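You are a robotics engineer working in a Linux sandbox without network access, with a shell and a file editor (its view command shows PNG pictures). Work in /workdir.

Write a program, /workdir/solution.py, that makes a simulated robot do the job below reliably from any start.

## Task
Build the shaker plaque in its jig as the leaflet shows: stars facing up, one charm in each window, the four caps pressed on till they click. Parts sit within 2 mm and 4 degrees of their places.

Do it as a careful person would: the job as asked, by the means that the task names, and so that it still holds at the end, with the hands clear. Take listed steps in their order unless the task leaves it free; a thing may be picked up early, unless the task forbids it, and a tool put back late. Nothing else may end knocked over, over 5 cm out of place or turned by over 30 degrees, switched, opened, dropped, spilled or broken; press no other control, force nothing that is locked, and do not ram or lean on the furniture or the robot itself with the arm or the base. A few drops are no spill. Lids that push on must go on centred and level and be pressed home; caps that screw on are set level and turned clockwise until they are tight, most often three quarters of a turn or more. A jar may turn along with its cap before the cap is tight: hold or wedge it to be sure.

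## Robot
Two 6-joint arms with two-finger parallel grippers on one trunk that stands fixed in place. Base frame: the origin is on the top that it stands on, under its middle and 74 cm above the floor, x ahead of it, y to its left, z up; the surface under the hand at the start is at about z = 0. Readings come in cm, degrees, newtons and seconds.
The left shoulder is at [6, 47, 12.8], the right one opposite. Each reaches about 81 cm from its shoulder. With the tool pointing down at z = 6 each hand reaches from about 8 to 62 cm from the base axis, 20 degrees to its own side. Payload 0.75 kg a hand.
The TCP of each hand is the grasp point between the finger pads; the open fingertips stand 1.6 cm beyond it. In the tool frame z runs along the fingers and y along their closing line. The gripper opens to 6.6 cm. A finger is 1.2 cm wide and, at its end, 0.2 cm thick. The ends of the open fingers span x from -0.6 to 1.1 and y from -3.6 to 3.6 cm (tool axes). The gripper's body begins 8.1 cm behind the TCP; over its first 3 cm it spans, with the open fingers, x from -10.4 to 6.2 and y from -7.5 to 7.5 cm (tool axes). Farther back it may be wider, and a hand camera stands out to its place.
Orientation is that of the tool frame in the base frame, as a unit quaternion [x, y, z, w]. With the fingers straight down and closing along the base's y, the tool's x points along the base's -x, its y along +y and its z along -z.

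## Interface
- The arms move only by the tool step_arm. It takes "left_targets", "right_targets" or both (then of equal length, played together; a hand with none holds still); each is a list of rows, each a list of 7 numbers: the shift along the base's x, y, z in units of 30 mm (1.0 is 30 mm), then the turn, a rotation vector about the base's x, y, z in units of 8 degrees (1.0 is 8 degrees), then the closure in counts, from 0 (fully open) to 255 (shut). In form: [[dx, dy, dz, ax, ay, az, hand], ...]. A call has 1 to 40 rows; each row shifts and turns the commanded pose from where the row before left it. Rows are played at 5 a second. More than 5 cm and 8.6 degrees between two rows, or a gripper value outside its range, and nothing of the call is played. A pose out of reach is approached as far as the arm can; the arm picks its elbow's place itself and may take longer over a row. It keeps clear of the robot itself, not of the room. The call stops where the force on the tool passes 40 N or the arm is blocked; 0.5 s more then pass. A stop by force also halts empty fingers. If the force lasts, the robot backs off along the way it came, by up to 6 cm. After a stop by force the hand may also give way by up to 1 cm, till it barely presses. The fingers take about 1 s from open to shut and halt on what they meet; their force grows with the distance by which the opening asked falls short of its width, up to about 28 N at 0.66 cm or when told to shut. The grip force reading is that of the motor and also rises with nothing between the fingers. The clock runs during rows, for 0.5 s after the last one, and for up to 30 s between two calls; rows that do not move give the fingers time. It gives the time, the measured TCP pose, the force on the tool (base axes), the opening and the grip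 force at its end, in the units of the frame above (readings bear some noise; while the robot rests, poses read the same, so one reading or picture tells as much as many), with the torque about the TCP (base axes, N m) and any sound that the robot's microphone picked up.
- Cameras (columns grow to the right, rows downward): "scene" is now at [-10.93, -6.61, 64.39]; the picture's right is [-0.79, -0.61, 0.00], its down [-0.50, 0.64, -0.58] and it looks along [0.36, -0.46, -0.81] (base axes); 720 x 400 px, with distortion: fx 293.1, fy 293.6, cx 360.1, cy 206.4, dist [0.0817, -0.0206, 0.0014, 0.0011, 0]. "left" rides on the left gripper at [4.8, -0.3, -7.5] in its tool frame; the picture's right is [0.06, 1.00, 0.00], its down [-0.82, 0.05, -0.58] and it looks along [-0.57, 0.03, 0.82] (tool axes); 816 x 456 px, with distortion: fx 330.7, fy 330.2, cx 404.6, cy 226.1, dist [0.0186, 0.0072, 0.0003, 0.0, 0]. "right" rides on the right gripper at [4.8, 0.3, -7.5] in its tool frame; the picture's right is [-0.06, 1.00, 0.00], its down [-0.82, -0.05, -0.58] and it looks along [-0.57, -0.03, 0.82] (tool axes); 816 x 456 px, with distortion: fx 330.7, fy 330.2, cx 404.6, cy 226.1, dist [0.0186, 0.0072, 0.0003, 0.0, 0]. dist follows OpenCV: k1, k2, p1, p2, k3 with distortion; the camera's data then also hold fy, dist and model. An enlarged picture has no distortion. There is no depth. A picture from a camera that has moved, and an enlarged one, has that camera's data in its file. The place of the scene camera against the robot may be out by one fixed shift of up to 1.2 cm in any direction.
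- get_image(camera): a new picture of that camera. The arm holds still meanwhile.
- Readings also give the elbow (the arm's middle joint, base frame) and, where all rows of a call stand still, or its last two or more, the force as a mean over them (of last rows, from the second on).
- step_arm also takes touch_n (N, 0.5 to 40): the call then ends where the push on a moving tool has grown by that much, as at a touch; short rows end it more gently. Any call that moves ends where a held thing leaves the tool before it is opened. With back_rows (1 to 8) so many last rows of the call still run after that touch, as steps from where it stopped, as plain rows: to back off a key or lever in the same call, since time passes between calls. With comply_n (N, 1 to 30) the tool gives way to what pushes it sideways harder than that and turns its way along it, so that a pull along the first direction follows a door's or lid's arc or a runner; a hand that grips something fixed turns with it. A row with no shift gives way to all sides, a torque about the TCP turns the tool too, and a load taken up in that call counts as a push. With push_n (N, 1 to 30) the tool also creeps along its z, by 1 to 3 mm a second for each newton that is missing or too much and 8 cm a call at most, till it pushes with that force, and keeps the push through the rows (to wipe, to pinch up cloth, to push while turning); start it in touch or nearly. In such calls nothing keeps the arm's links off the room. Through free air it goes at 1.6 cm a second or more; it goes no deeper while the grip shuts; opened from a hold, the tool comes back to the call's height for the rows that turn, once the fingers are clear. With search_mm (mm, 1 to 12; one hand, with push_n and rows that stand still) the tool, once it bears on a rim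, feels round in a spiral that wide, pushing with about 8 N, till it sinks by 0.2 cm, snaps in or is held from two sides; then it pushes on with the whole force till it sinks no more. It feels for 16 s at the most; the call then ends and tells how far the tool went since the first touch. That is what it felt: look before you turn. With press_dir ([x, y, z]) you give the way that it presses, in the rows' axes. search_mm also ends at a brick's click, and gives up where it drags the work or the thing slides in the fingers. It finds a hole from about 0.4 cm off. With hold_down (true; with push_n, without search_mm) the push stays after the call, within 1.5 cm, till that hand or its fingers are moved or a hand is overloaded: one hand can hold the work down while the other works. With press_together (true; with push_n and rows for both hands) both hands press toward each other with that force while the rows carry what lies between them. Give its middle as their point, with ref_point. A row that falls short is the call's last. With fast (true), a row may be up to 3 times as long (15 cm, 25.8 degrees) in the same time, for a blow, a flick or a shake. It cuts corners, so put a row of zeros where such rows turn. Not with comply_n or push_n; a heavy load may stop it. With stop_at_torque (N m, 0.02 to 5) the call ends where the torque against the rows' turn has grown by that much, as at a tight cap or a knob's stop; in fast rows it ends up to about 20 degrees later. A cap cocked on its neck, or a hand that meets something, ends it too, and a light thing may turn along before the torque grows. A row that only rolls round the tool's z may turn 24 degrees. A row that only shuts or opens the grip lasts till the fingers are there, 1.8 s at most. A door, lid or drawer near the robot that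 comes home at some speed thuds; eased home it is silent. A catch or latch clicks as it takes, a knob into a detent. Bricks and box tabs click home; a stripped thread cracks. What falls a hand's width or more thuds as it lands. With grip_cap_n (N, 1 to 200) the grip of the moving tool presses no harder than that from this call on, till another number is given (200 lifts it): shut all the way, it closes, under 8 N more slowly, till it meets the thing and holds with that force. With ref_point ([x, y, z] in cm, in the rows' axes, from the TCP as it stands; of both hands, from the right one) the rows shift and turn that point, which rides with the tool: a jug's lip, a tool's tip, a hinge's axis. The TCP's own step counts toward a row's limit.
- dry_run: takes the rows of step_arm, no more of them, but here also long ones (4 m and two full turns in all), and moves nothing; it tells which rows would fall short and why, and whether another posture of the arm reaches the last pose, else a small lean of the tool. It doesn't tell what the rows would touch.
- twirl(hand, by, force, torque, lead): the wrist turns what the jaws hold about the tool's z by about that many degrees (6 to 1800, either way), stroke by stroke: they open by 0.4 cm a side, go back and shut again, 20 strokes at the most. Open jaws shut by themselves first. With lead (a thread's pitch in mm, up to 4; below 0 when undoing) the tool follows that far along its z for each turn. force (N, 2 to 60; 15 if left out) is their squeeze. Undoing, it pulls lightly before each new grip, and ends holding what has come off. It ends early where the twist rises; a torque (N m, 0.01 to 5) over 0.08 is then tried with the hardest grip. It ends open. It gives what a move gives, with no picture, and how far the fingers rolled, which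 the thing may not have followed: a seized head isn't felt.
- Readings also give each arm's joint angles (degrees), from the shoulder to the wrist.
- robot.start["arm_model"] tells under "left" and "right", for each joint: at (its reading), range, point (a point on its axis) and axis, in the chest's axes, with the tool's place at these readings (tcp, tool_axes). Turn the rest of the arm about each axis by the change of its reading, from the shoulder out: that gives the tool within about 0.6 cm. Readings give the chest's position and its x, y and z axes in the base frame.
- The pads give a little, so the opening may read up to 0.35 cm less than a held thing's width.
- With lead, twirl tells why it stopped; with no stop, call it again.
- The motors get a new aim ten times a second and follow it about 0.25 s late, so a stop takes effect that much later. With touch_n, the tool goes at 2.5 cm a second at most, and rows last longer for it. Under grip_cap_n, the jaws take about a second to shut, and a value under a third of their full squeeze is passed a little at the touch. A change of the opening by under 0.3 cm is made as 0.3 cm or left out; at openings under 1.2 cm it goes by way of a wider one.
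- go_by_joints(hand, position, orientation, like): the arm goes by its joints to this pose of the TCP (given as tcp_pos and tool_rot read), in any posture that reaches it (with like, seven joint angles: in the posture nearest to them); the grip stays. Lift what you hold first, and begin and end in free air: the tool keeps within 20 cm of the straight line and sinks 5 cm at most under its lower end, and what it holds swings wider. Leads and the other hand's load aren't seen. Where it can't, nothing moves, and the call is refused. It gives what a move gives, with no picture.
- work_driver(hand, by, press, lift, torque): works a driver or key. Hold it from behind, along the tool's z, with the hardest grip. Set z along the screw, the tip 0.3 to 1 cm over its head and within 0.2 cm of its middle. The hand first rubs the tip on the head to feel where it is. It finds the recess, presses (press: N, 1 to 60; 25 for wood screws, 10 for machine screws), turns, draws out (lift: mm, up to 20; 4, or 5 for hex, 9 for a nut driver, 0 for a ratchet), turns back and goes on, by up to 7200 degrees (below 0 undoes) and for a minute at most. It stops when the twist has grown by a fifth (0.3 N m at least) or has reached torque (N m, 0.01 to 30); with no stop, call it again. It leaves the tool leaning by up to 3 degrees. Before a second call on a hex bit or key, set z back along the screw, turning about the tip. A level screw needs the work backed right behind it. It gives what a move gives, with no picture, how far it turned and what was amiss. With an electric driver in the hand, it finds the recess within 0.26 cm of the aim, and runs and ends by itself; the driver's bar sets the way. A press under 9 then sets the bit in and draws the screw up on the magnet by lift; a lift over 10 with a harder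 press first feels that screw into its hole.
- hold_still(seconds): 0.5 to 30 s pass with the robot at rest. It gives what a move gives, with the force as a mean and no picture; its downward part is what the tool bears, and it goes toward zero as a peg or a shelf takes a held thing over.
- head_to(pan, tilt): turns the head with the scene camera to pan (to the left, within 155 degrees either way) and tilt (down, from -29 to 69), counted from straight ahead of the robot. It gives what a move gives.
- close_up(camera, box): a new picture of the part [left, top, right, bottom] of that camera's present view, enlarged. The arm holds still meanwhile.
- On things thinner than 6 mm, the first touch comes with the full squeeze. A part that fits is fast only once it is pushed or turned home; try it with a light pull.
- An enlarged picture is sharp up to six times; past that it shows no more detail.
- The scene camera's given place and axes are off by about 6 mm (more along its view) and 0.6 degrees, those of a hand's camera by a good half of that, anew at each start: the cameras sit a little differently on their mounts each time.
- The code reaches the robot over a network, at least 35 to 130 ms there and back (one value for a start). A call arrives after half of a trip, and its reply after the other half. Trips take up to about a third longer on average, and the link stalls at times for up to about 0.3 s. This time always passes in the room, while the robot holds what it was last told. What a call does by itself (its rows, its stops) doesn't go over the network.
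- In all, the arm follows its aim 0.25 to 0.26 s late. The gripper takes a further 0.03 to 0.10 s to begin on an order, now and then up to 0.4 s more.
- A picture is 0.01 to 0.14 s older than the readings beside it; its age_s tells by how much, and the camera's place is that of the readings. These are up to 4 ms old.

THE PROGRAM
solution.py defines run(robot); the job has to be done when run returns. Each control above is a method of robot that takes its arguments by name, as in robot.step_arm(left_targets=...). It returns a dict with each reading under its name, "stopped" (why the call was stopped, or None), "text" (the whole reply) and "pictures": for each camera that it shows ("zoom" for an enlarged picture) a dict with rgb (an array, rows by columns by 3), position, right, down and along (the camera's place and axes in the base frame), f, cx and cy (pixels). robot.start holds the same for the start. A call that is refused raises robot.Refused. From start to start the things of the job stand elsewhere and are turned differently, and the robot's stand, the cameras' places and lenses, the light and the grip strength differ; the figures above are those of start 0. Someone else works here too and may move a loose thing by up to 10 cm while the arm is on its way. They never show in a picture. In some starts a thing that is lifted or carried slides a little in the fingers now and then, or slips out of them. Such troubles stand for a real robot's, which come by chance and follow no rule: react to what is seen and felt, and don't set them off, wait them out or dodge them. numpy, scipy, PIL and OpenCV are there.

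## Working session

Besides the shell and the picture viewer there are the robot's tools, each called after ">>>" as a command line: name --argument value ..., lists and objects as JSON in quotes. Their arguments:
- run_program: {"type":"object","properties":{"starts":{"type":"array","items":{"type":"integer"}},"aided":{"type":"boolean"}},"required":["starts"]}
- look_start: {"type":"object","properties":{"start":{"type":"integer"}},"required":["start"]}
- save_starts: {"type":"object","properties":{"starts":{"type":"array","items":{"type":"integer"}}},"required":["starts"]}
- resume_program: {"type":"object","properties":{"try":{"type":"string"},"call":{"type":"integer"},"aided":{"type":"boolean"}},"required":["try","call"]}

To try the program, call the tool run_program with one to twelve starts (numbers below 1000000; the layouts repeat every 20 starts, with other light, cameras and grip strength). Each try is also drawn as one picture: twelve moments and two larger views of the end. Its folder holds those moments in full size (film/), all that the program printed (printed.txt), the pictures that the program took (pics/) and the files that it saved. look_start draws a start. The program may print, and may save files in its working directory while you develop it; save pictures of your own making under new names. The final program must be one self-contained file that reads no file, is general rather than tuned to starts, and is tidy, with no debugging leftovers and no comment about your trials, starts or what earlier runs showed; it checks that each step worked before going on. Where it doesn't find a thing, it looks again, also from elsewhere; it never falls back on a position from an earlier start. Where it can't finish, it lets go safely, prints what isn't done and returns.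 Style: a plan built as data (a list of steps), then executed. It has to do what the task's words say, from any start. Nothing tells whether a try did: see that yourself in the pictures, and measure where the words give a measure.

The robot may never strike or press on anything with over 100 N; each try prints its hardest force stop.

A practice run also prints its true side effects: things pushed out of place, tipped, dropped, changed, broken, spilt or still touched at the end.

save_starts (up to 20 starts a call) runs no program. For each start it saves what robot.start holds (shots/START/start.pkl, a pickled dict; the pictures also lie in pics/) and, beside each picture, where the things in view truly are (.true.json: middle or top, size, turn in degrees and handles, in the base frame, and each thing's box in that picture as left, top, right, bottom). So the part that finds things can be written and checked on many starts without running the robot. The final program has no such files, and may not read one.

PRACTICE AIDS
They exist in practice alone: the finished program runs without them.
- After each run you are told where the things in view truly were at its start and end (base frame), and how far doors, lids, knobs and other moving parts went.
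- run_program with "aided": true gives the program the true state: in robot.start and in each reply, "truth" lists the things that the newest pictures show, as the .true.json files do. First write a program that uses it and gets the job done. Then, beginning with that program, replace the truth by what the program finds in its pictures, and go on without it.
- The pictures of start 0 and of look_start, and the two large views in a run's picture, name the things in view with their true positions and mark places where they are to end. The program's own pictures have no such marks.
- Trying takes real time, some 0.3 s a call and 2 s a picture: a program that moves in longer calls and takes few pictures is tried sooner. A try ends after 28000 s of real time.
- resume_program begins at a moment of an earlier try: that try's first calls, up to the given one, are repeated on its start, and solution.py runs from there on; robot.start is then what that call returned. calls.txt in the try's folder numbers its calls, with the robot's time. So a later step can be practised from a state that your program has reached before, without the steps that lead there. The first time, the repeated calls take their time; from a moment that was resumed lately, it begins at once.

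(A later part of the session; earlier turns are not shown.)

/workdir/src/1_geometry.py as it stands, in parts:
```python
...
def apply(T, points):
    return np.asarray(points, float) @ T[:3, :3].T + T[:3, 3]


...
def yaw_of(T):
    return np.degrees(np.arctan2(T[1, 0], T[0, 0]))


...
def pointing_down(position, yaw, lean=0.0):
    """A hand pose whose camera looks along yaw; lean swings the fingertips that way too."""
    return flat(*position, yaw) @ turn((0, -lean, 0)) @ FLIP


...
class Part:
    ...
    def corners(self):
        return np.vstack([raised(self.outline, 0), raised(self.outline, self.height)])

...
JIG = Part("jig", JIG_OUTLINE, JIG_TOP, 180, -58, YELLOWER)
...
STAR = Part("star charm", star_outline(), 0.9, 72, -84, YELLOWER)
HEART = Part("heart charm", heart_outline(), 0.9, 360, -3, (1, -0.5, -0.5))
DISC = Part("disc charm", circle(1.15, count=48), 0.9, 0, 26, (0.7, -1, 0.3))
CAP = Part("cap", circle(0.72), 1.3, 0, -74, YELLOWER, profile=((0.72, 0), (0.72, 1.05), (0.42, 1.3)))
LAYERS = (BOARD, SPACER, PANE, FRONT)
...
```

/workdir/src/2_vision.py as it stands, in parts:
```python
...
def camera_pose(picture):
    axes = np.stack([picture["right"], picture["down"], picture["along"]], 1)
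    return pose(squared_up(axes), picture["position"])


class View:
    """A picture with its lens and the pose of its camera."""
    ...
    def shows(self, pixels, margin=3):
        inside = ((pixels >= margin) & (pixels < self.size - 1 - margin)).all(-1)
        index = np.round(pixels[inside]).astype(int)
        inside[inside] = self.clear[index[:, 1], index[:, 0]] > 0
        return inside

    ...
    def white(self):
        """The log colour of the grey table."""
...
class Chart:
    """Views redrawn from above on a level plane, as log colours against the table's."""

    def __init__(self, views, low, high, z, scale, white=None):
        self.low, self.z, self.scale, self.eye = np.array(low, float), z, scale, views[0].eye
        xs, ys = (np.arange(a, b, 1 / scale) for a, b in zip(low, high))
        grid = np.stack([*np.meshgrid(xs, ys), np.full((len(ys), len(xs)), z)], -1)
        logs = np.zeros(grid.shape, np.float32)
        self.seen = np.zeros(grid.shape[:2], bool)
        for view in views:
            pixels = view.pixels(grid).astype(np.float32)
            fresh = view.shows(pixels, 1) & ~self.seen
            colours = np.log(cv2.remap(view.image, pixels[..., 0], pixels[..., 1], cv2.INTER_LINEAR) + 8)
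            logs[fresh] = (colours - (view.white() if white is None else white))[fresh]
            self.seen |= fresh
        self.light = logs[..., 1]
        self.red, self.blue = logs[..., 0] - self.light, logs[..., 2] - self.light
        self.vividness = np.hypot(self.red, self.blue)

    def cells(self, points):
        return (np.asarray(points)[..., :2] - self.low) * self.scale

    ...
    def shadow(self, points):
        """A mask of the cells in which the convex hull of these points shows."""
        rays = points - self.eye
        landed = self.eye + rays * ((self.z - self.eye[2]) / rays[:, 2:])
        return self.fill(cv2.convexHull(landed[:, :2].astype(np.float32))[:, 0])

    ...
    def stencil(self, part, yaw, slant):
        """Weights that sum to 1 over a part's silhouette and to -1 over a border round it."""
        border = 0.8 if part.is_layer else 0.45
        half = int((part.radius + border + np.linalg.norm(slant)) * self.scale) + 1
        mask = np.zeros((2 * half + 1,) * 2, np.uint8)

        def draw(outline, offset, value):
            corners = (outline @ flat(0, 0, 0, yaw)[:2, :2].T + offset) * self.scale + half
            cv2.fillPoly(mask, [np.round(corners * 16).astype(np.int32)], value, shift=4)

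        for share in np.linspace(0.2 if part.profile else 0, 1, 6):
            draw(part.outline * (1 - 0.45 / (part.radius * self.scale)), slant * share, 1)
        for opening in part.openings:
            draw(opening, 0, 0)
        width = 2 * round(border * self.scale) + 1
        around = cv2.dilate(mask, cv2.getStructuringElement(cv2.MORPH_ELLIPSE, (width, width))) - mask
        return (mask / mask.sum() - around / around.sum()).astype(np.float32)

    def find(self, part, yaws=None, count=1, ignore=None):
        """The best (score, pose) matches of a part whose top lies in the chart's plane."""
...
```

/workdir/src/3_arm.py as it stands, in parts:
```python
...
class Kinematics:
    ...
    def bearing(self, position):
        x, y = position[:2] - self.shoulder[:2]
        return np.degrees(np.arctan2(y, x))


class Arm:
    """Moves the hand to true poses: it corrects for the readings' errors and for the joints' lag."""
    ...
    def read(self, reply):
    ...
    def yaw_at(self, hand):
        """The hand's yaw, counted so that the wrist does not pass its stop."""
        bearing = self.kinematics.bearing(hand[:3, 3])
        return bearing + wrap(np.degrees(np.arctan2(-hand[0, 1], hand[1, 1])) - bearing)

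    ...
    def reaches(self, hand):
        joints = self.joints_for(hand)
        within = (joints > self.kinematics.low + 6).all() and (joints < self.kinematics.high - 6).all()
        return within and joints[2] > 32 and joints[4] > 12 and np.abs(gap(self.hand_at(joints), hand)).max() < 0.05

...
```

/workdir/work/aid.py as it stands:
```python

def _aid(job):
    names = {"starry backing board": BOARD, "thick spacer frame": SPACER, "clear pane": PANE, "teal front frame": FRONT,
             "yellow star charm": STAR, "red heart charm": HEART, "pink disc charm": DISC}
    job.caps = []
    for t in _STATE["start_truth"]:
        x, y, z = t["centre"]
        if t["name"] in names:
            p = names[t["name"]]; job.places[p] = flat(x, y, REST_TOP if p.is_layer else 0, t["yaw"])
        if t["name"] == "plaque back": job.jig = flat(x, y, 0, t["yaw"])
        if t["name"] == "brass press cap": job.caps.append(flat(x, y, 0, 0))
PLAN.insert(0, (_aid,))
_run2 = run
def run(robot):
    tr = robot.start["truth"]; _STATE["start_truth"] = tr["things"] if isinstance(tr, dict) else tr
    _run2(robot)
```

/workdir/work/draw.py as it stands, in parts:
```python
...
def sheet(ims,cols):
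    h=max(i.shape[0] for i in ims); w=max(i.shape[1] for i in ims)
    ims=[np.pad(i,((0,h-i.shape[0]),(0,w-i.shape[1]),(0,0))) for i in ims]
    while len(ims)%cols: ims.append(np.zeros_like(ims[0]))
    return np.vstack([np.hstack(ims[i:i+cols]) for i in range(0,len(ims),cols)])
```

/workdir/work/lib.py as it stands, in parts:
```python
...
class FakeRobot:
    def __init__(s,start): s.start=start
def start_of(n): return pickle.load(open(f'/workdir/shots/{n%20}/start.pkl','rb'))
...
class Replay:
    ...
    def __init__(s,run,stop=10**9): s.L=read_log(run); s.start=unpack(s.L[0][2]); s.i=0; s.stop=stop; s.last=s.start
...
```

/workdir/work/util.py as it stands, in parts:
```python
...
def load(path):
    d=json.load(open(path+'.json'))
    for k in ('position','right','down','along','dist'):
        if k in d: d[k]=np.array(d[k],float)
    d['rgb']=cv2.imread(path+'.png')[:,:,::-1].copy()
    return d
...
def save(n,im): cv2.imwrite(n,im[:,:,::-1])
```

```bash
cd /workdir; cut -c1-260 runs/014_start0/notes.txt | head -120
```

```text
0 0s ===== 9 press_cap 0 t 0
4 362s measure cap 0.93 [0.93] [-0.06 -0.   -0.   -0.01 -0.05 -0.07] [ 40.23 -12.37  -0.  ] -0.07
8 364s measure cap 0.89 [0.97] [-0.06 -0.03  0.04 -0.03 -0.04  0.01] [ 40.2  -12.37   0.03] 0.01
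11 372s    try [-0.11 -0.05 -0.63  0.27  0.92 -0.28] 0.12
12 375s    try [ 0.03  0.05  0.13 -0.12 -0.26  0.18] 0.06
14 379s at grip 0.06 [ 0.07  0.09  0.05 -0.13 -0.36  0.1 ]
15 381s shut 1.34 28.30 [ 0.04  0.03 -0.04 -0.28 -0.3   0.1 ]
19 386s in hand cap [1.] [ 0.01  0.02 -0.02  0.5  -0.42  0.44] [0.02 0.02 0.07 1.74 1.82 3.66]
21 386s post [0.88] [ 0.03  0.03  0.   -0.    0.   -0.  ]
22 390s    try [ 0.06 -0.03  0.2  -0.1  -0.22  0.11] 0.07
23 394s    try [-0.04  0.11 -0.04  0.05 -0.15 -0.03] 0.12
24 397s    try [ 0.08 -0.09  0.15  0.04  0.12  0.06] 0.12
25 401s    try [-0.04  0.06  0.05  0.1   0.01  0.07] 0.07
26 404s    try [-0.01 -0.02  0.04 -0.22 -0.14  0.06] 0.02
27 406s sunk 0.10 [ 0.02  0.13  0.29  0.52 -0.39  0.09] [ 0.9 -0.1  1. ] (array([ 26.3, -16.2,   5.7]), {'tilt': 1})
28 408s sunk -0.15 [-0.1  -0.01 -0.22 -0.21  0.19  0.11] [-1.1  0.  -0.3] (array([ 26.2, -16.4,   5.1]), {'tilt': 0})
29 409s sunk -0.35 [-0.06 -0.02 -0.33 -0.36  0.25  0.11] [-0.2 -1.1  1.3] (array([ 26.2, -16.4,   5. ]), {'tilt': 0})
30 410s push 4 [-0.06 -0.06 -0.45 -0.5   0.32  0.11] [2.3 0.9 2.7] (array([ 26.2, -16.4,   4.9]), {'tilt': 0})
31 411s push 8 [-0.06 -0.07 -0.54 -0.65  0.38  0.12] [2.3 3.2 6.1] (array([ 26.2, -16.4,   4.8]), {'tilt': 1})
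32 412s push 12 [-0.07 -0.07 -0.56 -0.65  0.38  0.12] [ 0.6  2.8 11.2] (array([ 26.2, -16.4,   4.8]), {'tilt': 1})
38 419s measure cap 0.66 [0.36] [0.05 0.01 0.04 0.   0.01 0.21] [ 26.46 -16.11   4.27] 0.21
40 425s    try [-0.14 -0.04 -0.   -0.25  0.29 -0.17] 0.14
41 428s    try [ 0.15 -0.03  0.04  0.13 -0.26  0.11] 0.15
42 432s    try [ 0.04  0.1   0.2   0.15 -0.02 -0.12] 0.11
43 435s    try [ 0.03  0.03  0.06  0.09 -0.15  0.26] 0.04
45 439s press 5 [-0.02 -0.02 -0.1  -0.11  0.07  0.28] [0.2 0.1 5.4] (array([ 26.2, -16.4,   4.8]), {'tilt': 0}) ['stopped', 'text', 'time_s', 'chest position', 'chest axes', 'head pan, tilt', 'truth', 'pictures'] 
46 440s press 10 [-0.03 -0.02 -0.14 -0.    0.12  0.29] [ 1.6  1.6 13.3] (array([ 26.2, -16.4,   4.8]), {'tilt': 0}) ['stopped', 'text', 'time_s', 'chest position', 'chest axes', 'head pan, tilt', 'truth', 'pictures'] 
47 441s press 15 [-0.03 -0.02 -0.15 -0.    0.12  0.29] [ 1.   1.6 16.1] (array([ 26.2, -16.4,   4.8]), {'tilt': 0}) ['stopped', 'text', 'time_s', 'chest position', 'chest axes', 'head pan, tilt', 'truth', 'pictures'] 
48 442s SOUND heard snap
48 442s press 20 [-0.02  0.02 -0.24 -0.16 -0.08  0.3 ] [ 1.5  5.3 21.4] (array([ 26.2, -16.4,   4.7]), {'tilt': 0}) ['stopped', 'text', 'time_s', 'chest position', 'chest axes', 'head pan, tilt', 'heard', 'truth', 'pictures'] 
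49 443s press 25 [-0.03  0.02 -0.25 -0.16 -0.08  0.3 ] [ 2.2  5.2 25.2] (array([ 26.2, -16.4,   4.7]), {'tilt': 0}) ['stopped', 'text', 'time_s', 'chest position', 'chest axes', 'head pan, tilt', 'truth', 'pictures'] 
50 445s press 30 [-0.03  0.02 -0.26 -0.16 -0.08  0.3 ] [ 4.6  6.4 30.8] (array([ 26.2, -16.4,   4.7]), {'tilt': 0}) ['stopped', 'text', 'time_s', 'chest position', 'chest axes', 'head pan, tilt', 'truth', 'pictures'] 
51 446s press 35 [-0.04  0.02 -0.26 -0.16 -0.08  0.4 ] [ 4.7  7.2 34.1] (array([ 26.2, -16.4,   4.7]), {'tilt': 0}) ['stopped', 'text', 'time_s', 'chest position', 'chest axes', 'head pan, tilt', 'truth', 'pictures'] 80.0] chest position: [-0.0, -0.01, 12.79] 
56 451s measure cap 0.68 [0.33] [ 0.07  0.04  0.04 -0.   -0.    0.06] [ 26.47 -16.09   4.07] 0.06
56 451s end (array([ 26.2, -16.4,   4.7]), {'tilt': 0})
56 451s ===== 10 press_cap 1 t 451.30
60 454s measure cap 0.86 [0.96] [-0.03 -0.01 -0.01 -0.06  0.    0.62] [ 19.54 -29.52  -0.01] 0.62
64 457s measure cap 0.85 [0.98] [ 0.01 -0.01  0.   -0.05 -0.01  0.3 ] [ 19.51 -29.5   -0.01] 0.30
67 464s    try [-0.16  0.01  0.29  0.23 -0.25 -0.1 ] 0.16
68 468s    try [ 0.01 -0.07  0.01 -0.29 -0.03 -0.02] 0.07
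70 471s at grip 0.07 [ 0.   -0.03  0.02 -0.13 -0.1  -0.08]
71 473s shut 1.35 26.90 [-0.11 -0.14 -0.13 -0.36  0.46  0.29]
75 479s in hand cap [1.] [-0.01  0.   -0.01  0.12 -0.13  0.34] [0.02 0.02 0.06 1.83 1.8  3.69]
77 479s post [0.91] [ 0.01 -0.02  0.    0.    0.   -0.  ]
78 483s    try [ 0.11  0.02 -0.54 -0.26  0.48  0.22] 0.11
79 486s    try [ 0.07  0.02  0.04  0.12 -0.38 -0.  ] 0.07
80 490s    try [-0.    0.02  0.09  0.09 -0.01 -0.12] 0.02
81 491s sunk 0.10 [-0.03  0.01  0.02 -0.02  0.12  0.01] [-2.1 -1.9  0.1] (array([ 29.4, -16.4,   5.4]), {'tilt': 1})
82 492s sunk -0.15 [-0.01  0.06 -0.04  0.03  0.02  0.02] [ 1.2 -0.5  1. ] (array([ 29.4, -16.3,   5.4]), {'tilt': 1})
83 494s sunk -0.35 [-0.05 -0.03 -0.32 -0.31  0.25  0.03] [0.6 0.5 1.4] (array([ 29.4, -16.4,   5.1]), {'tilt': 0})
84 495s push 4 [-0.03 -0.02 -0.54 -0.35  0.37  0.04] [1.2 1.7 1.8] (array([ 29.4, -16.4,   4.9]), {'tilt': 0})
85 496s push 8 [-0.03 -0.02 -0.57 -0.5   0.43  0.04] [3.2 2.4 6.8] (array([ 29.4, -16.4,   4.8]), {'tilt': 0})
86 498s push 12 [-0.04 -0.02 -0.58 -0.46  0.32  0.15] [ 2.6  4.  11. ] (array([ 29.4, -16.4,   4.8]), {'tilt': 0})
92 504s measure cap 0.70 [0.39] [ 0.02  0.09 -0.02 -0.   -0.01  0.16] [ 29.67 -16.08   4.22] 0.16
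94 511s    try [ 0.02  0.05  0.03 -0.07  0.11 -0.  ] 0.05
95 515s    try [ 0.09 -0.01  0.03 -0.02 -0.23 -0.09] 0.09
97 518s press 5 [-0.06  0.01 -0.07  0.04  0.12  0.09] [0.  0.4 8.2] (array([ 29.4, -16.4,   4.8]), {'tilt': 0}) ['stopped', 'text', 'time_s', 'chest position', 'chest axes', 'head pan, tilt', 'truth', 'pictures'] 
98 519s press 10 [-0.05  0.01 -0.1   0.09  0.01  0.09] [-1.1  1.6 12. ] (array([ 29.4, -16.4,   4.8]), {'tilt': 0}) ['stopped', 'text', 'time_s', 'chest position', 'chest axes', 'head pan, tilt', 'truth', 'pictures'] 
99 520s press 15 [-0.06 -0.   -0.11 -0.02 -0.04  0.2 ] [ 1.3  0.8 20.3] (array([ 29.4, -16.4,   4.8]), {'tilt': 0}) ['stopped', 'text', 'time_s', 'chest position', 'chest axes', 'head pan, tilt', 'truth', 'pictures'] 
100 522s press 20 [-0.07  0.   -0.13  0.07 -0.25  0.31] [ 2.   3.7 21.2] (array([ 29.4, -16.4,   4.8]), {'tilt': 1}) ['stopped', 'text', 'time_s', 'chest position', 'chest axes', 'head pan, tilt', 'truth', 'pictures'] 
101 523s SOUND heard snap
101 523s press 25 [-0.05  0.03 -0.21  0.08 -0.24  0.32] [ 1.5  4.3 26.2] (array([ 29.5, -16.4,   4.7]), {'tilt': 0}) ['stopped', 'text', 'time_s', 'chest position', 'chest axes', 'head pan, tilt', 'heard', 'truth', 'pictures'] 
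102 524s press 30 [-0.05  0.04 -0.22  0.08 -0.24  0.32] [ 3.9  6.  31.8] (array([ 29.5, -16.4,   4.7]), {'tilt': 0}) ['stopped', 'text', 'time_s', 'chest position', 'chest axes', 'head pan, tilt', 'truth', 'pictures'] 
103 525s press 35 [-0.06  0.04 -0.23 -0.03 -0.29  0.32] [ 4.2  6.3 36.4] (array([ 29.5, -16.4,   4.7]), {'tilt': 0}) ['stopped', 'text', 'time_s', 'chest position', 'chest axes', 'head pan, tilt', 'truth', 'pictures'] 80.0] chest position: [-0.0, -0.01, 12.79]
108 531s measure cap 0.75 [0.3] [-0.02  0.07  0.01 -0.   -0.    0.03] [ 29.69 -16.1    4.05] 0.03
108 531s end (array([ 29.4, -16.4,   4.7]), {'tilt': 0})
108 531s ===== 11 press_cap 2 t 530.60
112 533s measure cap 0.91 [0.99] [-0.02 -0.01 -0.01 -0.02 -0.02 -0.11] [34.11 -6.18 -0.01] -0.11
116 536s measure cap 0.89 [1.] [-0.04 -0.02  0.03 -0.    0.    0.02] [34.1  -6.17  0.02] 0.02
119 543s    try [ 0.01 -0.09 -0.23 -0.22  0.05  0.05] 0.09
120 546s    try [ 0.06 -0.07 -0.   -0.09 -0.14 -0.17] 0.10
121 548s at grip 0.10 [ 0.05 -0.04  0.02  0.11 -0.09 -0.14]
122 551s shut 1.34 28.00 [-0.04 -0.01 -0.03  0.15  0.08  0.12]
126 557s in hand cap [1.] [-0.    0.   -0.01  0.25 -0.07  0.35] [0.01 0.02 0.07 2.05 1.56 3.75]
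128 557s post [0.9] [-0.   -0.05  0.    0.   -0.    0.  ]
129 562s    try [-0.17 -0.01  0.23  0.11 -0.52  0.15] 0.17
130 565s    try [ 0.03 -0.04  0.06 -0.1   0.18 -0.19] 0.05
131 568s    try [-0.08  0.01 -0.08  0.18 -0.04  0.25] 0.08
132 572s    try [ 0.04  0.03 -0.03  0.22  0.12 -0.12] 0.04
133 573s sunk 0.10 [ 0.1   0.05  0.14  0.46 -0.23 -0.15] [-0.5 -0.7 -0.4] (array([ 26.4, -30.2,   5.5]), {'tilt': 1})
134 575s sunk -0.15 [ 0.03  0.03 -0.06  0.14  0.11 -0.15] [-2.2 -0.3  2.9] (array([ 26.3, -30.2,   5.3]), {'tilt': 0})
135 576s sunk -0.35 [-0.04 -0.03 -0.33 -0.24  0.56 -0.13] [-0.3 -0.5  0.4] (array([ 26.2, -30.2,   5. ]), {'tilt': 0})
136 577s push 4 [-0.05 -0.04 -0.42 -0.19  0.73 -0.13] [0.9 0.8 1.3] (array([ 26.2, -30.2,   4.9]), {'tilt': 1})
137 578s push 8 [-0.1  -0.01 -0.52 -0.34  0.76 -0.12] [2.3 2.4 4.4] (array([ 26.2, -30.2,   4.8]), {'tilt': 1})
138 580s push 12 [-0.09 -0.02 -0.54 -0.58  0.48  0.04] [1.2 3.1 9.6] (array([ 26.2, -30.2,   4.8]), {'tilt': 1})
144 586s measure cap 0.66 [0.96] [-0.19 -0.16 -0.01 -0.04  0.01 -0.7 ] [ 26.19 -30.16   4.19] -0.70
146 593s    try [ 0.08  0.04 -0.01 -0.02 -0.22 -0.01] 0.09
147 597s    try [-0.05 -0.01  0.03  0.31 -0.02 -0.2 ] 0.05
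149 600s press 5 [-0.1  -0.01 -0.06  0.05  0.28 -0.23] [-0.9 -0.8  9.6] (array([ 26.2, -30.2,   4.8]), {'tilt': 0}) ['stopped', 'text', 'time_s', 'chest position', 'chest axes', 'head pan, tilt', 'truth', 'pictures'] 
150 601s press 10 [-0.08  0.01 -0.08  0.11  0.18 -0.22] [ 0.7  0.6 15.2] (array([ 26.3, -30.2,   4.8]), {'tilt': 0}) ['stopped', 'text', 'time_s', 'chest position', 'chest axes', 'head pan, tilt', 'truth', 'pictures'] 
151 602s press 15 [-0.09 -0.   -0.09  0.11  0.19 -0.07] [ 0.3  0.  15.9] (array([ 26.3, -30.2,   4.8]), {'tilt': 1}) ['stopped', 'text', 'time_s', 'chest position', 'chest axes', 'head pan, tilt', 'truth', 'pictures'] 
152 604s SOUND heard snap
152 604s press 20 [-0.08  0.01 -0.17  0.12  0.19 -0.06] [ 1.6  2.3 21.7] (array([ 26.2, -30.2,   4.7]), {'tilt': 0}) ['stopped', 'text', 'time_s', 'chest position', 'chest axes', 'head pan, tilt', 'heard', 'truth', 'pictures'] 
153 605s press 25 [-0.09  0.02 -0.18  0.02  0.13 -0.06] [ 2.4  3.  27.4] (array([ 26.2, -30.2,   4.7]), {'tilt': 0}) ['stopped', 'text', 'time_s', 'chest position', 'chest axes', 'head pan, tilt', 'truth', 'pictures'] 
154 606s press 30 [-0.09  0.02 -0.19  0.02  0.13 -0.06] [ 3.5  2.9 33.8] (array([ 26.2, -30.2,   4.7]), {'tilt': 0}) ['stopped', 'text', 'time_s', 'chest position', 'chest axes', 'head pan, tilt', 'truth', 'pictures'] 
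155 607s press 35 [-0.1   0.01 -0.2   0.02  0.13  0.04] [ 4.1  5.  35.1] (array([ 26.2, -30.2,   4.7]), {'tilt': 0}) ['stopped', 'text', 'time_s', 'chest position', 'chest axes', 'head pan, tilt', 'truth', 'pictures'] 50.0] chest position: [-0.0, -0.01, 12.79]
160 612s measure cap 0.69 [0.96] [-0.17 -0.15  0.06 -0.05  0.03 -1.04] [ 26.21 -30.15   4.06] -1.04
160 612s end (array([ 26.3, -30.2,   4.7]), {'tilt': 0})
160 612s ===== 12 press_cap 3 t 612.30
164 617s measure cap 0.92 [0.99] [-0.06 -0.01  0.02 -0.02  0.02  0.18] [26.24 -0.92  0.02] 0.18
168 619s measure cap 0.89 [1.] [-0.   -0.03  0.02  0.01  0.01  0.27] [26.2  -0.92  0.05] 0.27
171 626s    try [ 0.37 -0.1  -0.7  -0.33  0.7  -0.13] 0.39
172 630s    try [ 0.06  0.04  0.07  0.42 -0.08  0.06] 0.08
173 632s at grip 0.08 [-0.   -0.19 -0.07 -0.1   0.03 -0.07]
174 634s shut 1.34 28.60 [ 0.02 -0.09 -0.1   0.12 -0.11 -0.06]
178 642s in hand cap [1.] [-0.01 -0.01 -0.02  0.3  -0.21  0.13] [0.01 0.02 0.06 2.07 1.57 3.76]
180 642s post [0.94] [-0.01 -0.05 -0.    0.   -0.    0.  ]
181 646s    try [-0.26 -0.01  0.21  0.16 -0.57 -0.03] 0.26
182 649s    try [-0.07 -0.08 -0.02 -0.21  0.17  0.19] 0.10
183 652s    try [-0.03 -0.02 -0.07 -0.15  0.08  0.2 ] 0.04
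184 654s sunk 0.10 [ 0.05 -0.01  0.1   0.27 -0.48  0.07] [-2.  -1.3  0.2] (array([ 29.5, -30.2,   5.5]), {'tilt': 0})
185 655s sunk -0.15 [ 0.01 -0.01 -0.16 -0.11 -0.04  0.08] [-1.3 -0.6  0.9] (array([ 29.5, -30.2,   5.2]), {'tilt': 0})
186 656s sunk -0.35 [-0.05 -0.03 -0.25 -0.22  0.16  0.08] [-0.4 -0.2  0.8] (array([ 29.4, -30.2,   5.1]), {'tilt': 0})
187 657s push 4 [-0.04 -0.05 -0.37 -0.34  0.37  0.24] [1.  1.5 1.4] (array([ 29.4, -30.2,   5. ]), {'tilt': 1})
188 659s push 8 [-0.04 -0.05 -0.49 -0.39  0.47  0.25] [3.  3.  2.7] (array([ 29.4, -30.2,   4.9]), {'tilt': 1})
189 660s push 12 [-0.05 -0.02 -0.54 -0.45  0.57  0.25] [ 1.   1.2 10.3] (array([ 29.4, -30.2,   4.8]), {'tilt': 1})
195 667s measure cap 0.67 [0.28] [-0.04  0.03  0.01  0.    0.   -0.07] [ 29.52 -29.91   4.22] -0.07
197 673s    try [ 0.09  0.03 -0.07  0.06 -0.11 -0.09] 0.10
198 676s    try [-0.03 -0.07 -0.   -0.29  0.08  0.2 ] 0.07
200 680s press 5 [-0.02  0.02 -0.08 -0.01  0.26  0.3 ] [-1.2  0.2  8.7] (array([ 29.4, -30.2,   4.8]), {'tilt': 0}) ['stopped', 'text', 'time_s', 'chest position', 'chest axes', 'head pan, tilt', 'truth', 'pictures'] 
```

```bash
cd /workdir && grep -n "heart" runs/011_start0/notes.txt runs/010_start0/notes.txt | cut -c1-200; ls runs/007_start17/pics runs/007_start2/pics | head -40; cat runs/007_start17/calls.txt | cut -c1-200 | head -20; python - <<'PY'
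import json,glob
import numpy as np
names={}
for n in range(20):
    T={}
    for f in glob.glob(f'shots/{n}/pics/*.true.json'):
        d=json.load(open(f)); d=d['things'] if isinstance(d,dict) else d
        for t in d: T[(t['name'],tuple(np.round(t['centre'],0)))]=t
    if n in (0,2,17):
        for k,t in T.items(): print(n,t['name'],t['centre'],t.get('size'),t.get('yaw'))
PY
```

```text
runs/011_start0/notes.txt:38:98 171s ===== 5 drop_in heart charm 0 t 170.70
runs/011_start0/notes.txt:39:102 176s measure heart charm 0.94 [0.95] [ 0.02 -0.    0.03 -0.02  0.03  1.62] [18.5  -8.63  0.03] -78.38
runs/011_start0/notes.txt:40:106 178s measure heart charm 0.00 [0.08] [ 0.01 -0.07 -0.    0.   -0.   -0.38] [ 14.2  -13.01   0.03] -0.38
runs/011_start0/notes.txt:43:116 203s in hand heart charm [0.19] [-0.03  0.07  0.01 -0.2   0.31  0.  ] [0.04 0.04 0.09 2.35 1.66 1.53]
runs/011_start0/notes.txt:45:124 219s measure heart charm 0.00 [0.21] [ 0.23 -0.05  0.06 -0.    0.01  1.07] [ 26.82 -20.85   2.37] -134.93
runs/010_start0/notes.txt:33:103 179s measure heart charm 0.94 [0.96] [ 0.02 -0.05 -0.07 -0.04 -0.03  1.74] [18.52 -8.7  -0.07] -78.26
runs/010_start0/notes.txt:34:107 181s measure heart charm 0.93 [0.95] [ 0.09  0.   -0.01 -0.05 -0.02  1.7 ] [18.54 -8.72 -0.08] -78.30
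runs/010_start0/notes.txt:37:117 202s in hand heart charm [0.93] [-0.01 -0.01  0.03 -0.26 -0.22  0.33] [0.01 0.01 0.02 0.53 0.41 0.41]
runs/010_start0/notes.txt:39:127 225s measure heart charm 0.85 [0.96] [ 0.03  0.05 -0.09  0.02  0.02 -2.16] [ 27.63 -23.21   2.25] -90.16
runs/007_start17/pics:
000_left.json
000_left.png
000_right.json
000_right.png
000_scene.json
000_scene.png
002_scene.json
002_scene.png
003_zoom.json
003_zoom.png
004_zoom.json
004_zoom.png
005_zoom.json
005_zoom.png
006_zoom.json
006_zoom.png

runs/007_start2/pics:
000_left.json
000_left.png
000_right.json
000_right.png
000_scene.json
000_scene.png
004_scene.json
004_scene.png
005_zoom.json
005_zoom.png
006_zoom.json
006_zoom.png
007_zoom.json
007_zoom.png
008_zoom.json
008_zoom.png
1 1.2 s head_to
2 1.2 s get_image
3 1.3 s close_up
4 1.3 s close_up
5 1.4 s close_up
6 1.4 s close_up
0 starry backing board [38.2, -23.7, 1.6] [16.0, 5.0, 0.3] -93.0
0 thick spacer frame [20.9, -43.7, 1.9] [16.0, 5.0, 1.0] -90.0
0 clear pane [30.2, -43.4, 1.6] [16.0, 5.0, 0.3] -95.0
0 teal front frame [39.2, -43.5, 1.6] [16.0, 5.0, 0.4] -86.0
0 yellow star charm [44.6, -19.6, 0.5] [2.4, 2.3, 0.9] -59.0
0 red heart charm [18.5, -8.8, 0.5] [2.3, 2.1, 0.9] -78.0
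0 pink disc charm [35.9, -10.8, 0.5] [2.3, 2.3, 0.9] 73.0
0 brass press cap [40.2, -12.4, 0.7] [1.4, 1.4, 1.3] -60.0
0 brass press cap [19.6, -29.6, 0.7] [1.4, 1.4, 1.3] 78.0
0 brass press cap [34.1, -6.2, 0.7] [1.4, 1.4, 1.3] 103.0
0 brass press cap [26.2, -1.0, 0.7] [1.4, 1.4, 1.3] 68.0
0 keeper bar [38.9, 49.8, 0.5] [13.0, 2.8, 1.0] -90.0
0 washi stand leaflet [58.3, 29.8, 13.3] [42.0, 19.3, 26.5] -90.0
0 iron stand base [28.9, 29.8, 5.1] [16.0, 7.0, 10.2] -90.0
0 wooden spindle [39.9, 20.8, 3.7] [2.8, 2.8, 7.3] 90.0
0 plaque back [27.9, -23.2, 2.8] [16.0, 5.0, 3.9] -90.0
2 starry backing board [38.9, -23.2, 1.6] [16.0, 5.0, 0.3] -90.0
2 thick spacer frame [20.9, -43.8, 1.9] [16.0, 5.0, 1.0] -90.0
2 clear pane [29.9, -43.7, 1.6] [16.0, 5.0, 0.3] -90.0
2 teal front frame [38.9, -43.8, 1.6] [16.0, 5.0, 0.4] -90.0
2 yellow star charm [10.7, -24.3, 0.5] [2.4, 2.3, 0.9] 39.0
2 red heart charm [10.6, -7.3, 0.5] [2.3, 2.1, 0.9] -80.0
2 pink disc charm [3.1, -17.3, 0.5] [2.3, 2.3, 0.9] -138.0
2 brass press cap [11.8, -18.6, 0.7] [1.4, 1.4, 1.3] 8.0
2 brass press cap [41.0, -0.4, 0.7] [1.4, 1.4, 1.3] -76.0
2 brass press cap [35.1, -9.9, 0.7] [1.4, 1.4, 1.3] -35.0
2 brass press cap [20.6, -22.0, 0.7] [1.4, 1.4, 1.3] -6.0
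2 yellow dotty washi roll [29.9, 7.2, 0.8] [4.4, 4.3, 1.5] 164.0
2 red dotty washi roll [21.9, 7.2, 0.8] [4.4, 4.3, 1.5] 90.0
2 thumb nut [38.9, 10.8, 0.7] [2.8, 2.8, 1.4] 90.0
2 blue dotty washi roll [29.9, 15.2, 0.8] [4.4, 4.3, 1.5] -85.0
2 pink dotty washi roll [21.9, 15.3, 0.8] [4.4, 4.3, 1.5] -11.0
17 starry backing board [43.9, -23.2, 1.6] [16.0, 5.0, 0.3] -90.0
17 thick spacer frame [25.9, -43.8, 1.9] [16.0, 5.0, 1.0] -90.0
17 clear pane [34.9, -44.0, 1.6] [16.0, 5.0, 0.3] -86.0
17 teal front frame [44.6, -43.4, 1.6] [16.0, 5.0, 0.4] -87.0
17 yellow star charm [21.5, -25.6, 0.5] [2.4, 2.3, 0.9] -143.0
17 red heart charm [19.2, -12.3, 0.5] [2.3, 2.1, 0.9] -84.0
17 pink disc charm [40.3, -2.0, 0.5] [2.3, 2.3, 0.9] 117.0
17 brass press cap [30.2, -7.3, 0.7] [1.4, 1.4, 1.3] -172.0
17 brass press cap [54.9, 1.8, 0.7] [1.4, 1.4, 1.3] -34.0
17 brass press cap [38.1, -24.0, 0.7] [1.4, 1.4, 1.3] 49.0
17 brass press cap [20.7, -17.9, 0.7] [1.4, 1.4, 1.3] -173.0
17 orange dotty washi roll [34.9, 44.3, 0.8] [4.4, 4.3, 1.5] 127.0
17 keeper bar [43.9, 49.7, 0.5] [13.0, 2.8, 1.0] -90.0
17 teal dotty washi roll [34.9, 52.2, 0.8] [4.4, 4.3, 1.5] -122.0
17 green dotty washi roll [26.9, 44.3, 0.8] [4.4, 4.3, 1.5] -159.0
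17 iron stand base [33.9, 29.7, 5.1] [16.0, 7.0, 10.2] -90.0
```

```bash
cd /workdir && cat work/draw.py work/util.py | head -60; python - <<'PY'
import sys; sys.path.insert(0,'work')
from lib import *
for r,ids in (('007_start17',(2,3,4,5,6)),('007_start2',(4,5,6,7,8))):
    ims=[cv2.imread(f'runs/{r}/pics/{i:03d}_{"scene" if k==0 else "zoom"}.png') for k,i in enumerate(ids)]
    print([i.shape for i in ims])
    if r=='007_start17': A=ims
    else: B=ims
cv2.imwrite('work/a.png',np.vstack([np.hstack([A[0],B[0]])]))
PY
```

```text
def overlay(view, items, k=1, masks=True):
    im=np.clip(view.image,0,255).astype(np.uint8).copy()
    if masks:
        cs,_=cv2.findContours((1-view.clear).astype(np.uint8),cv2.RETR_LIST,cv2.CHAIN_APPROX_NONE)
        cv2.drawContours(im,cs,-1,(0,120,255),1)
    if k!=1: im=cv2.resize(im,None,fx=k,fy=k,interpolation=cv2.INTER_CUBIC)
    cols=[(255,0,0),(0,200,0),(255,0,255),(0,0,255),(255,128,0)]
    for i,(shape,T) in enumerate(items):
        e=shape(apply(inverse(T),view.eye)); px=(view.pixels(apply(T,e[:,:3]))+0.5)*k-0.5
        for p in px:
            if np.abs(p).max()<5000: cv2.circle(im,(int(p[0]*16),int(p[1]*16)),12,cols[i%5],-1,cv2.LINE_AA,4)
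    return im
def sheet(ims,cols):
    h=max(i.shape[0] for i in ims); w=max(i.shape[1] for i in ims)
    ims=[np.pad(i,((0,h-i.shape[0]),(0,w-i.shape[1]),(0,0))) for i in ims]
    while len(ims)%cols: ims.append(np.zeros_like(ims[0]))
    return np.vstack([np.hstack(ims[i:i+cols]) for i in range(0,len(ims),cols)])
import numpy as np, cv2, json, pickle
from scipy.spatial.transform import Rotation as Rot
def load(path):
    d=json.load(open(path+'.json'))
    for k in ('position','right','down','along','dist'):
        if k in d: d[k]=np.array(d[k],float)
    d['rgb']=cv2.imread(path+'.png')[:,:,::-1].copy()
    return d
def proj(p,X):
    d=np.asarray(X,float)-p['position']
    x=d@p['right'];y=d@p['down'];z=d@p['along']
    x=x/z;y=y/z
    if 'dist' in p:
        k1,k2,p1,p2,k3=p['dist']; r2=x*x+y*y; g=1+k1*r2+k2*r2*r2+k3*r2**3
        x,y=x*g+2*p1*x*y+p2*(r2+2*x*x), y*g+p1*(r2+2*y*y)+2*p2*x*y
    return np.stack([p['cx']+p['f']*x,p['cy']+p.get('fy',p['f'])*y],-1)
def rect(p,c,yaw,z,L,W,s):
    u,v=np.meshgrid(np.arange(-L/2,L/2,1/s),np.arange(-W/2,W/2,1/s))
    a=np.radians(yaw); v=-v
    X=np.stack([c[0]+u*np.cos(a)-v*np.sin(a),c[1]+u*np.sin(a)+v*np.cos(a),u*0+z],-1)
    m=proj(p,X).astype(np.float32)
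    return cv2.remap(p['rgb'],m[...,0],m[...,1],cv2.INTER_CUBIC)
def grid(im,s):
    im=im.copy();h,w=im.shape[:2]
    for i in range(-30,31):
        x=int(w/2+i*s); y=int(h/2+i*s)
        cv2.line(im,(x,0),(x,12 if i else 25),(255,0,0),1); cv2.line(im,(0,y),(12 if i else 25,y),(255,0,0),1)
    return im
def save(n,im): cv2.imwrite(n,im[:,:,::-1])
[(400, 720, 3), (399, 720, 3), (399, 720, 3), (399, 720, 3), (399, 720, 3)]
[(400, 720, 3), (399, 720, 3), (399, 720, 3), (399, 720, 3), (399, 720, 3)]
```

View /workdir/work/a.png

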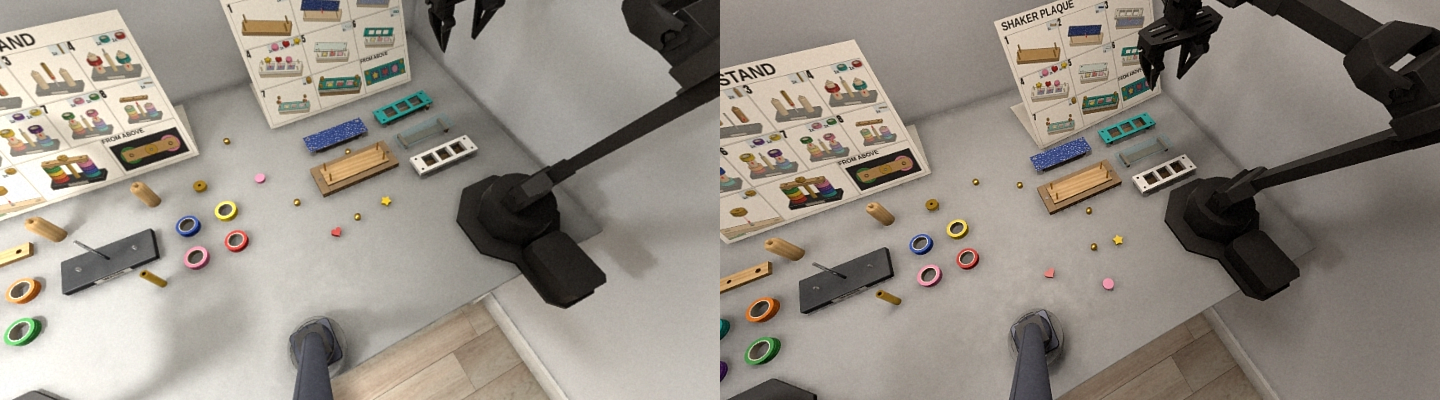

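```bash
cd /workdir && cat > work/s1.py <<'PY'
from lib import *
ims=[]
for r,ids in (('007_start17',(3,4,5,6)),('007_start2',(5,6,7,8))):
    P=[load(f'/workdir/runs/{r}/pics/{i:03d}_zoom') for i in ids]
    V=[View(p,camera_pose(p)) for p in P]
    print([np.exp(v.white()).round() for v in V])
    c=Chart(V,(-4,-66),(66,18),0,5)
    rgb=np.clip(np.exp(np.stack([c.red+c.light,c.light,c.blue+c.light],-1))*140,0,255).astype(np.uint8)
    f=np.clip(128+np.stack([c.red*600,c.light*200,c.blue*600],-1),0,255).astype(np.uint8)
    ims+=[rgb[::-1],f[::-1]]
save('/workdir/work/a.png',sheet(ims,4))
PY
cd work && python s1.py
```

```text
[array([168., 164., 156.], dtype=float32), array([188., 184., 177.], dtype=float32), array([166., 162., 153.], dtype=float32), array([193., 188., 179.], dtype=float32)]
[array([154., 145., 137.], dtype=float32), array([165., 156., 148.], dtype=float32), array([160., 151., 141.], dtype=float32), array([179., 170., 160.], dtype=float32)]
```

View /workdir/work/a.png

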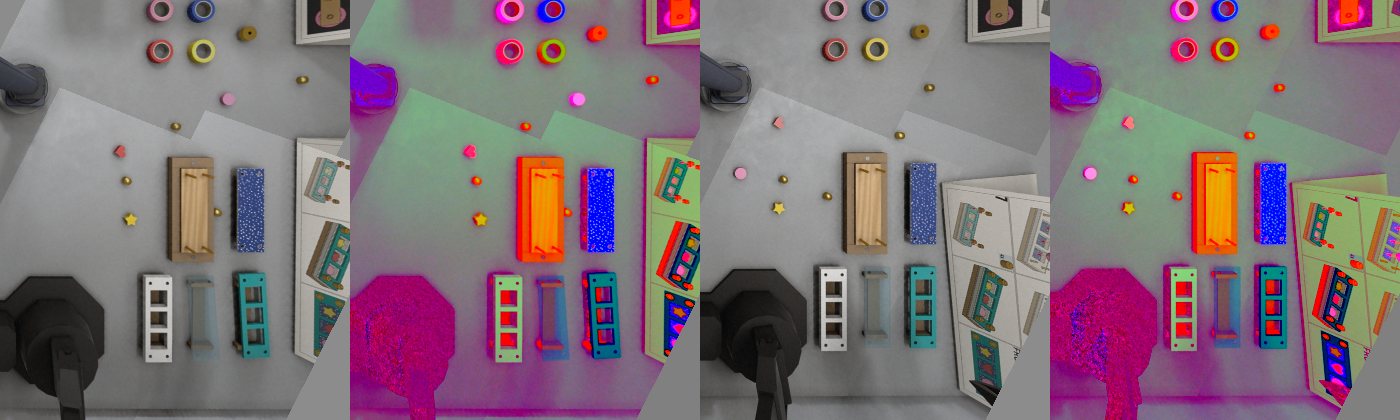

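```bash
cd /workdir && python - <<'PY'
s=open('src/2_vision.py').read()
old=s[s.index("    def __init__(self, views, low, high, z, scale, white=None):"):s.index("    def cells(self")]
new='''    def __init__(self, views, low, high, z, scale):
        self.low, self.z, self.scale, self.eye = np.array(low, float), z, scale, views[0].eye
        xs, ys = (np.arange(a, b, 1 / scale) for a, b in zip(low, high))
        grid = np.stack([*np.meshgrid(xs, ys), np.full((len(ys), len(xs)), z)], -1)
        logs = np.zeros(grid.shape, np.float32)
        self.seen = np.zeros(grid.shape[:2], bool)
        for view in views:
            pixels = view.pixels(grid).astype(np.float32)
            shown = view.shows(pixels, 1)
            colours = np.log(cv2.remap(view.image, pixels[..., 0], pixels[..., 1], cv2.INTER_LINEAR) + 8)
            shared, fresh = shown & self.seen, shown & ~self.seen
            white = np.median((colours - logs)[shared], axis=0) if shared.sum() > 200 else view.white()
            logs[fresh] = (colours - white)[fresh]
            self.seen |= fresh
        self.light = logs[..., 1]
        self.red, self.blue = logs[..., 0] - self.light, logs[..., 2] - self.light
        self.vividness = np.hypot(self.red, self.blue)

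    def disc(self, radius):
        return cv2.getStructuringElement(cv2.MORPH_ELLIPSE, (2 * round(radius * self.scale) + 1,) * 2)

    def clutter(self):
        """A mask of all that is not bare table, which is the largest stretch of smooth grey."""
        light = cv2.GaussianBlur(self.light, (0, 0), 0.15 * self.scale)
        steps = cv2.morphologyEx(light, cv2.MORPH_GRADIENT, self.disc(0.4))
        plain = (steps < 0.07) & (self.vividness < 0.12) & self.seen
        labels = cv2.connectedComponents(plain.astype(np.uint8), connectivity=4)[1]
        return labels != 1 + np.bincount(labels.ravel(), minlength=2)[1:].argmax()

'''
s=s.replace(old,new)
s=s.replace('''        width = 2 * round(border * self.scale) + 1
        around = cv2.dilate(mask, cv2.getStructuringElement(cv2.MORPH_ELLIPSE, (width, width))) - mask
''','''        around = cv2.dilate(mask, self.disc(border)) - mask
''')
open('src/2_vision.py','w').write(s)
PY
cat > work/s1.py <<'PY'
from lib import *
import time
ims=[]
for r,ids in (('007_start17',(3,4,5,6)),('007_start2',(5,6,7,8))):
    P=[load(f'/workdir/runs/{r}/pics/{i:03d}_zoom') for i in ids]
    V=[View(p,camera_pose(p)) for p in P]
    t=time.time()
    lo,hi=(-4,-66),(66,18)
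    c=Chart(V,lo,hi,0,4)
    cl=c.clutter()
    known=np.zeros_like(cl)
    big=Chart(V,lo,hi,1.8,4)
    for part in (JIG,)+LAYERS:
        f=big.find(part,count=2); print(part.name,[(round(s,2),T[:2,3],yaw_of(T).round()) for s,T in f])
        known|=c.shadow(apply(f[0][1],part.corners()*1.1))
    known=cv2.dilate(known.astype(np.uint8),c.disc(1))>0
    tall=cv2.morphologyEx((cl&~known).astype(np.uint8),cv2.MORPH_OPEN,c.disc(4))>0
    for part in (STAR,HEART,DISC,CAP):
        s=Chart(V,lo,hi,part.height,8)
        ig=cv2.resize(tall.astype(np.uint8),s.seen.shape[::-1])>0
        print(part.name,[(round(s,2),T[:2,3].round(1),yaw_of(T).round()) for s,T in s.find(part,count=8 if part is CAP else 3,ignore=ig)])
    print(time.time()-t)
    rgb=np.clip(np.exp(np.stack([c.red+c.light,c.light,c.blue+c.light],-1))*140,0,255).astype(np.uint8)
    f=np.stack([cl,tall,known],-1).astype(np.uint8)*255
    ims+=[rgb[::-1],f[::-1]]
save('/workdir/work/a.png',sheet(ims,4))
PY
cd work && python s1.py | sed 's/np.float64//g; s/array//g'
```

```text
jig [(0.92, ([ 33.5 , -23.75]), (90.0)), (0.66, ([ 33.25, -20.75]), (90.0))]
starry board [(0.83, ([ 44.5, -23.5]), (90.0)), (0.6, ([ 44.75, -26.5 ]), (90.0))]
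spacer frame [(0.43, ([ 26.75, -44.75]), (90.0)), (0.24, ([ 26.75, -40.75]), (90.0))]
clear pane [(0.37, ([ 35.5, -46.5]), (93.0)), (0.32, ([ 35.25, -41.75]), (93.0))]
teal front frame [(0.69, ([ 45.25, -44.  ]), (93.0)), (0.38, ([ 45.  , -39.75]), (90.0))]
star charm [(0.89, ([ 21.9, -25.9]), (0.0)), (0.54, ([44.4, 10.6]), (64.0)), (0.5, ([34.1,  6.4]), (40.0))]
heart charm [(0.9, ([ 19.6, -12.5]), (-80.0)), (0.54, ([25.9,  6. ]), (-64.0)), (0.42, ([25.4,  7.9]), (-112.0))]
disc charm [(0.84, ([40.9, -2.1]), (0.0)), (0.47, ([26.4, 14.1]), (0.0)), (0.31, ([25.6, 15.6]), (0.0))]
cap [(0.84, ([ 21.1, -18.2]), (0.0)), (0.83, ([30.8, -7.6]), (0.0)), (0.77, ([ 38.8, -24.4]), (0.0)), (0.65, ([55.5,  1.5]), (0.0)), (0.48, ([43.9, 10. ]), (0.0)), (0.48, ([ 22. , -25.5]), (0.0)), (0.46, ([ 21.9, -26.5]), (0.0)), (0.45, ([45.5, 11.4]), (0.0))]
2.6973986625671387
jig [(0.86, ([ 28. , -22.5]), (90.0)), (0.62, ([ 28.25, -19.5 ]), (93.0))]
starry board [(0.82, ([ 39.25, -22.25]), (90.0)), (0.58, ([ 39.5 , -25.25]), (90.0))]
spacer frame [(0.43, ([ 21.75, -43.  ]), (90.0)), (0.24, ([ 21.75, -39.  ]), (90.0))]
clear pane [(0.33, ([ 30.25, -42.5 ]), (90.0)), (0.3, ([ 30.5, -39.5]), (90.0))]
teal front frame [(0.73, ([ 39.25, -42.5 ]), (90.0)), (0.39, ([ 39.25, -46.5 ]), (90.0))]
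star charm [(0.84, ([ 11.5, -23.5]), (40.0)), (0.53, ([39. , 10.9]), (48.0)), (0.47, ([29.1,  6.8]), (40.0))]
heart charm [(0.8, ([11.4, -6.9]), (-80.0)), (0.53, ([20.9,  6.5]), (-72.0)), (0.37, ([20.6,  8.4]), (-120.0))]
disc charm [(0.84, ([  4.1, -16.8]), (0.0)), (0.43, ([21.5, 14.4]), (0.0)), (0.27, ([20.6, 15.8]), (0.0))]
cap [(0.83, ([ 21.2, -21.2]), (0.0)), (0.79, ([35.4, -9.4]), (0.0)), (0.76, ([ 12.6, -18. ]), (0.0)), (0.73, ([41.2,  0. ]), (0.0)), (0.63, ([ 11.5, -23.8]), (0.0)), (0.54, ([29.6,  5.9]), (0.0)), (0.51, ([38.6, 10.4]), (0.0)), (0.47, ([31.9,  8.9]), (0.0))]
2.654777765274048
```

View /workdir/work/a.png

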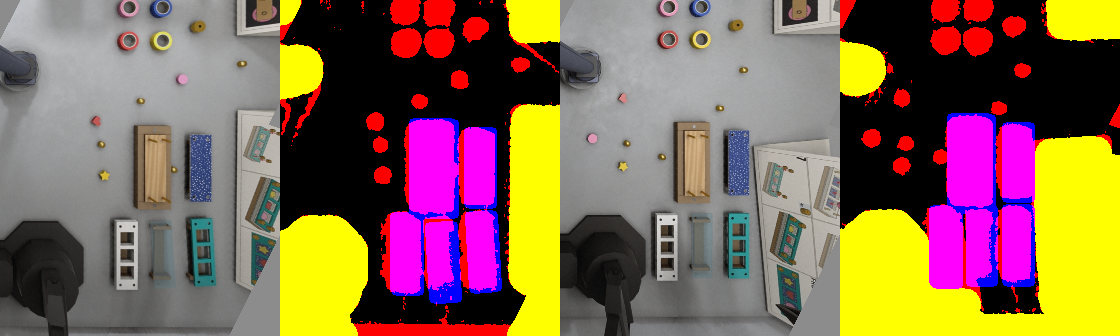

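```bash
cd /workdir/work && cat > s2.py <<'PY'
from lib import *
for n in range(20):
    st=start_of(n); a=Arm(FakeRobot(st),'right')
    T={}
    for f in glob.glob(f'/workdir/shots/{n}/pics/*.true.json'):
        d=json.load(open(f)); d=d['things'] if isinstance(d,dict) else d
        for t in d: T[(t['name'],tuple(np.round(t['centre'],0)))]=t
    out=[]
    for t in T.values():
        if 'charm' in t['name'] or 'press cap' in t['name']:
            p=np.array(t['centre'])*(1,1,0); b=a.kinematics.bearing(p); r=np.linalg.norm(p[:2]-a.kinematics.shoulder[:2])
            ok=[l for l in (0,10,20,30,40,50) if a.reaches(pointing_down(p+(0,0,0.3),b,l)) and a.reaches(pointing_down(p+(0,0,8),b,l))]
            if not ok or ok[0]>0 or r<25 or r>54: out.append((t['name'].split()[-2][:4]+t['name'].split()[-1][:3],p[:2].round().tolist(),round(r),ok[:1]))
    print(n,np.round(st['right_tcp_pos']),round(a.yaw_at(a.hand)),np.round(st['left_tcp_pos']),out)
PY
python s2.py
```

```text
0 [ 28. -42.  31.] 0 [40. 47. 20.] [('prescap', [20.0, -30.0], 22, [0])]
1 [ 25. -33.  34.] 0 [40. 47. 20.] [('starcha', [45.0, -3.0], 59, [10])]
2 [ 29. -43.  24.] 0 [29. -0. 22.] [('starcha', [11.0, -24.0], 23, [0]), ('prescap', [41.0, -0.0], 58, [10])]
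3 [ 37. -40.  25.] 0 [40. 47. 24.] [('prescap', [19.0, -31.0], 21, [0])]
4 [ 33. -47.  33.] 0 [29. -1. 22.] [('disccha', [41.0, -3.0], 57, [0]), ('prescap', [15.0, -35.0], 15, [0])]
5 [ 36. -45.  25.] 0 [40. 47. 25.] [('disccha', [15.0, -32.0], 17, [0])]
6 [ 28. -41.  33.] 0 [40. 47. 20.] [('prescap', [16.0, 10.0], 58, [10]), ('prescap', [15.0, -24.0], 25, [0])]
7 [ 34. -36.  25.] 0 [40. 47. 24.] [('starcha', [13.0, -27.0], 21, [0]), ('disccha', [13.0, -33.0], 16, [0]), ('prescap', [39.0, -1.0], 57, [0])]
8 [ 35. -43.  28.] 0 [40. 47. 27.] [('prescap', [47.0, 0.0], 63, [20]), ('prescap', [33.0, 1.0], 55, [0])]
9 [ 25. -33.  35.] 0 [40. 47. 20.] []
10 [ 27. -39.  29.] 0 [40. 47. 29.] [('starcha', [16.0, -31.0], 19, [0]), ('prescap', [17.0, 7.0], 55, [0])]
11 [ 35. -49.  34.] 0 [40. 47. 20.] [('disccha', [7.0, -31.0], 16, [0])]
12 [ 36. -43.  28.] 0 [40. 47. 28.] [('prescap', [46.0, -3.0], 60, [10])]
13 [ 31. -41.  31.] 0 [40. 47. 20.] []
14 [ 31. -48.  30.] 0 [40. 47. 20.] [('prescap', [10.0, -27.0], 21, [0])]
15 [ 30. -35.  27.] 0 [40. 47. 26.] [('starcha', [36.0, -2.0], 54, [0])]
16 [ 29. -36.  29.] 0 [40. 47. 29.] [('disccha', [35.0, -1.0], 55, [0])]
17 [ 34. -46.  26.] 0 [40. 47. 25.] [('disccha', [40.0, -2.0], 57, [0]), ('prescap', [55.0, 2.0], 69, [40])]
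18 [ 37. -45.  28.] 0 [40. 47. 27.] [('disccha', [35.0, 7.0], 61, [20]), ('prescap', [12.0, -28.0], 20, [0])]
19 [ 27. -32.  35.] 0 [40. 47. 20.] []
```

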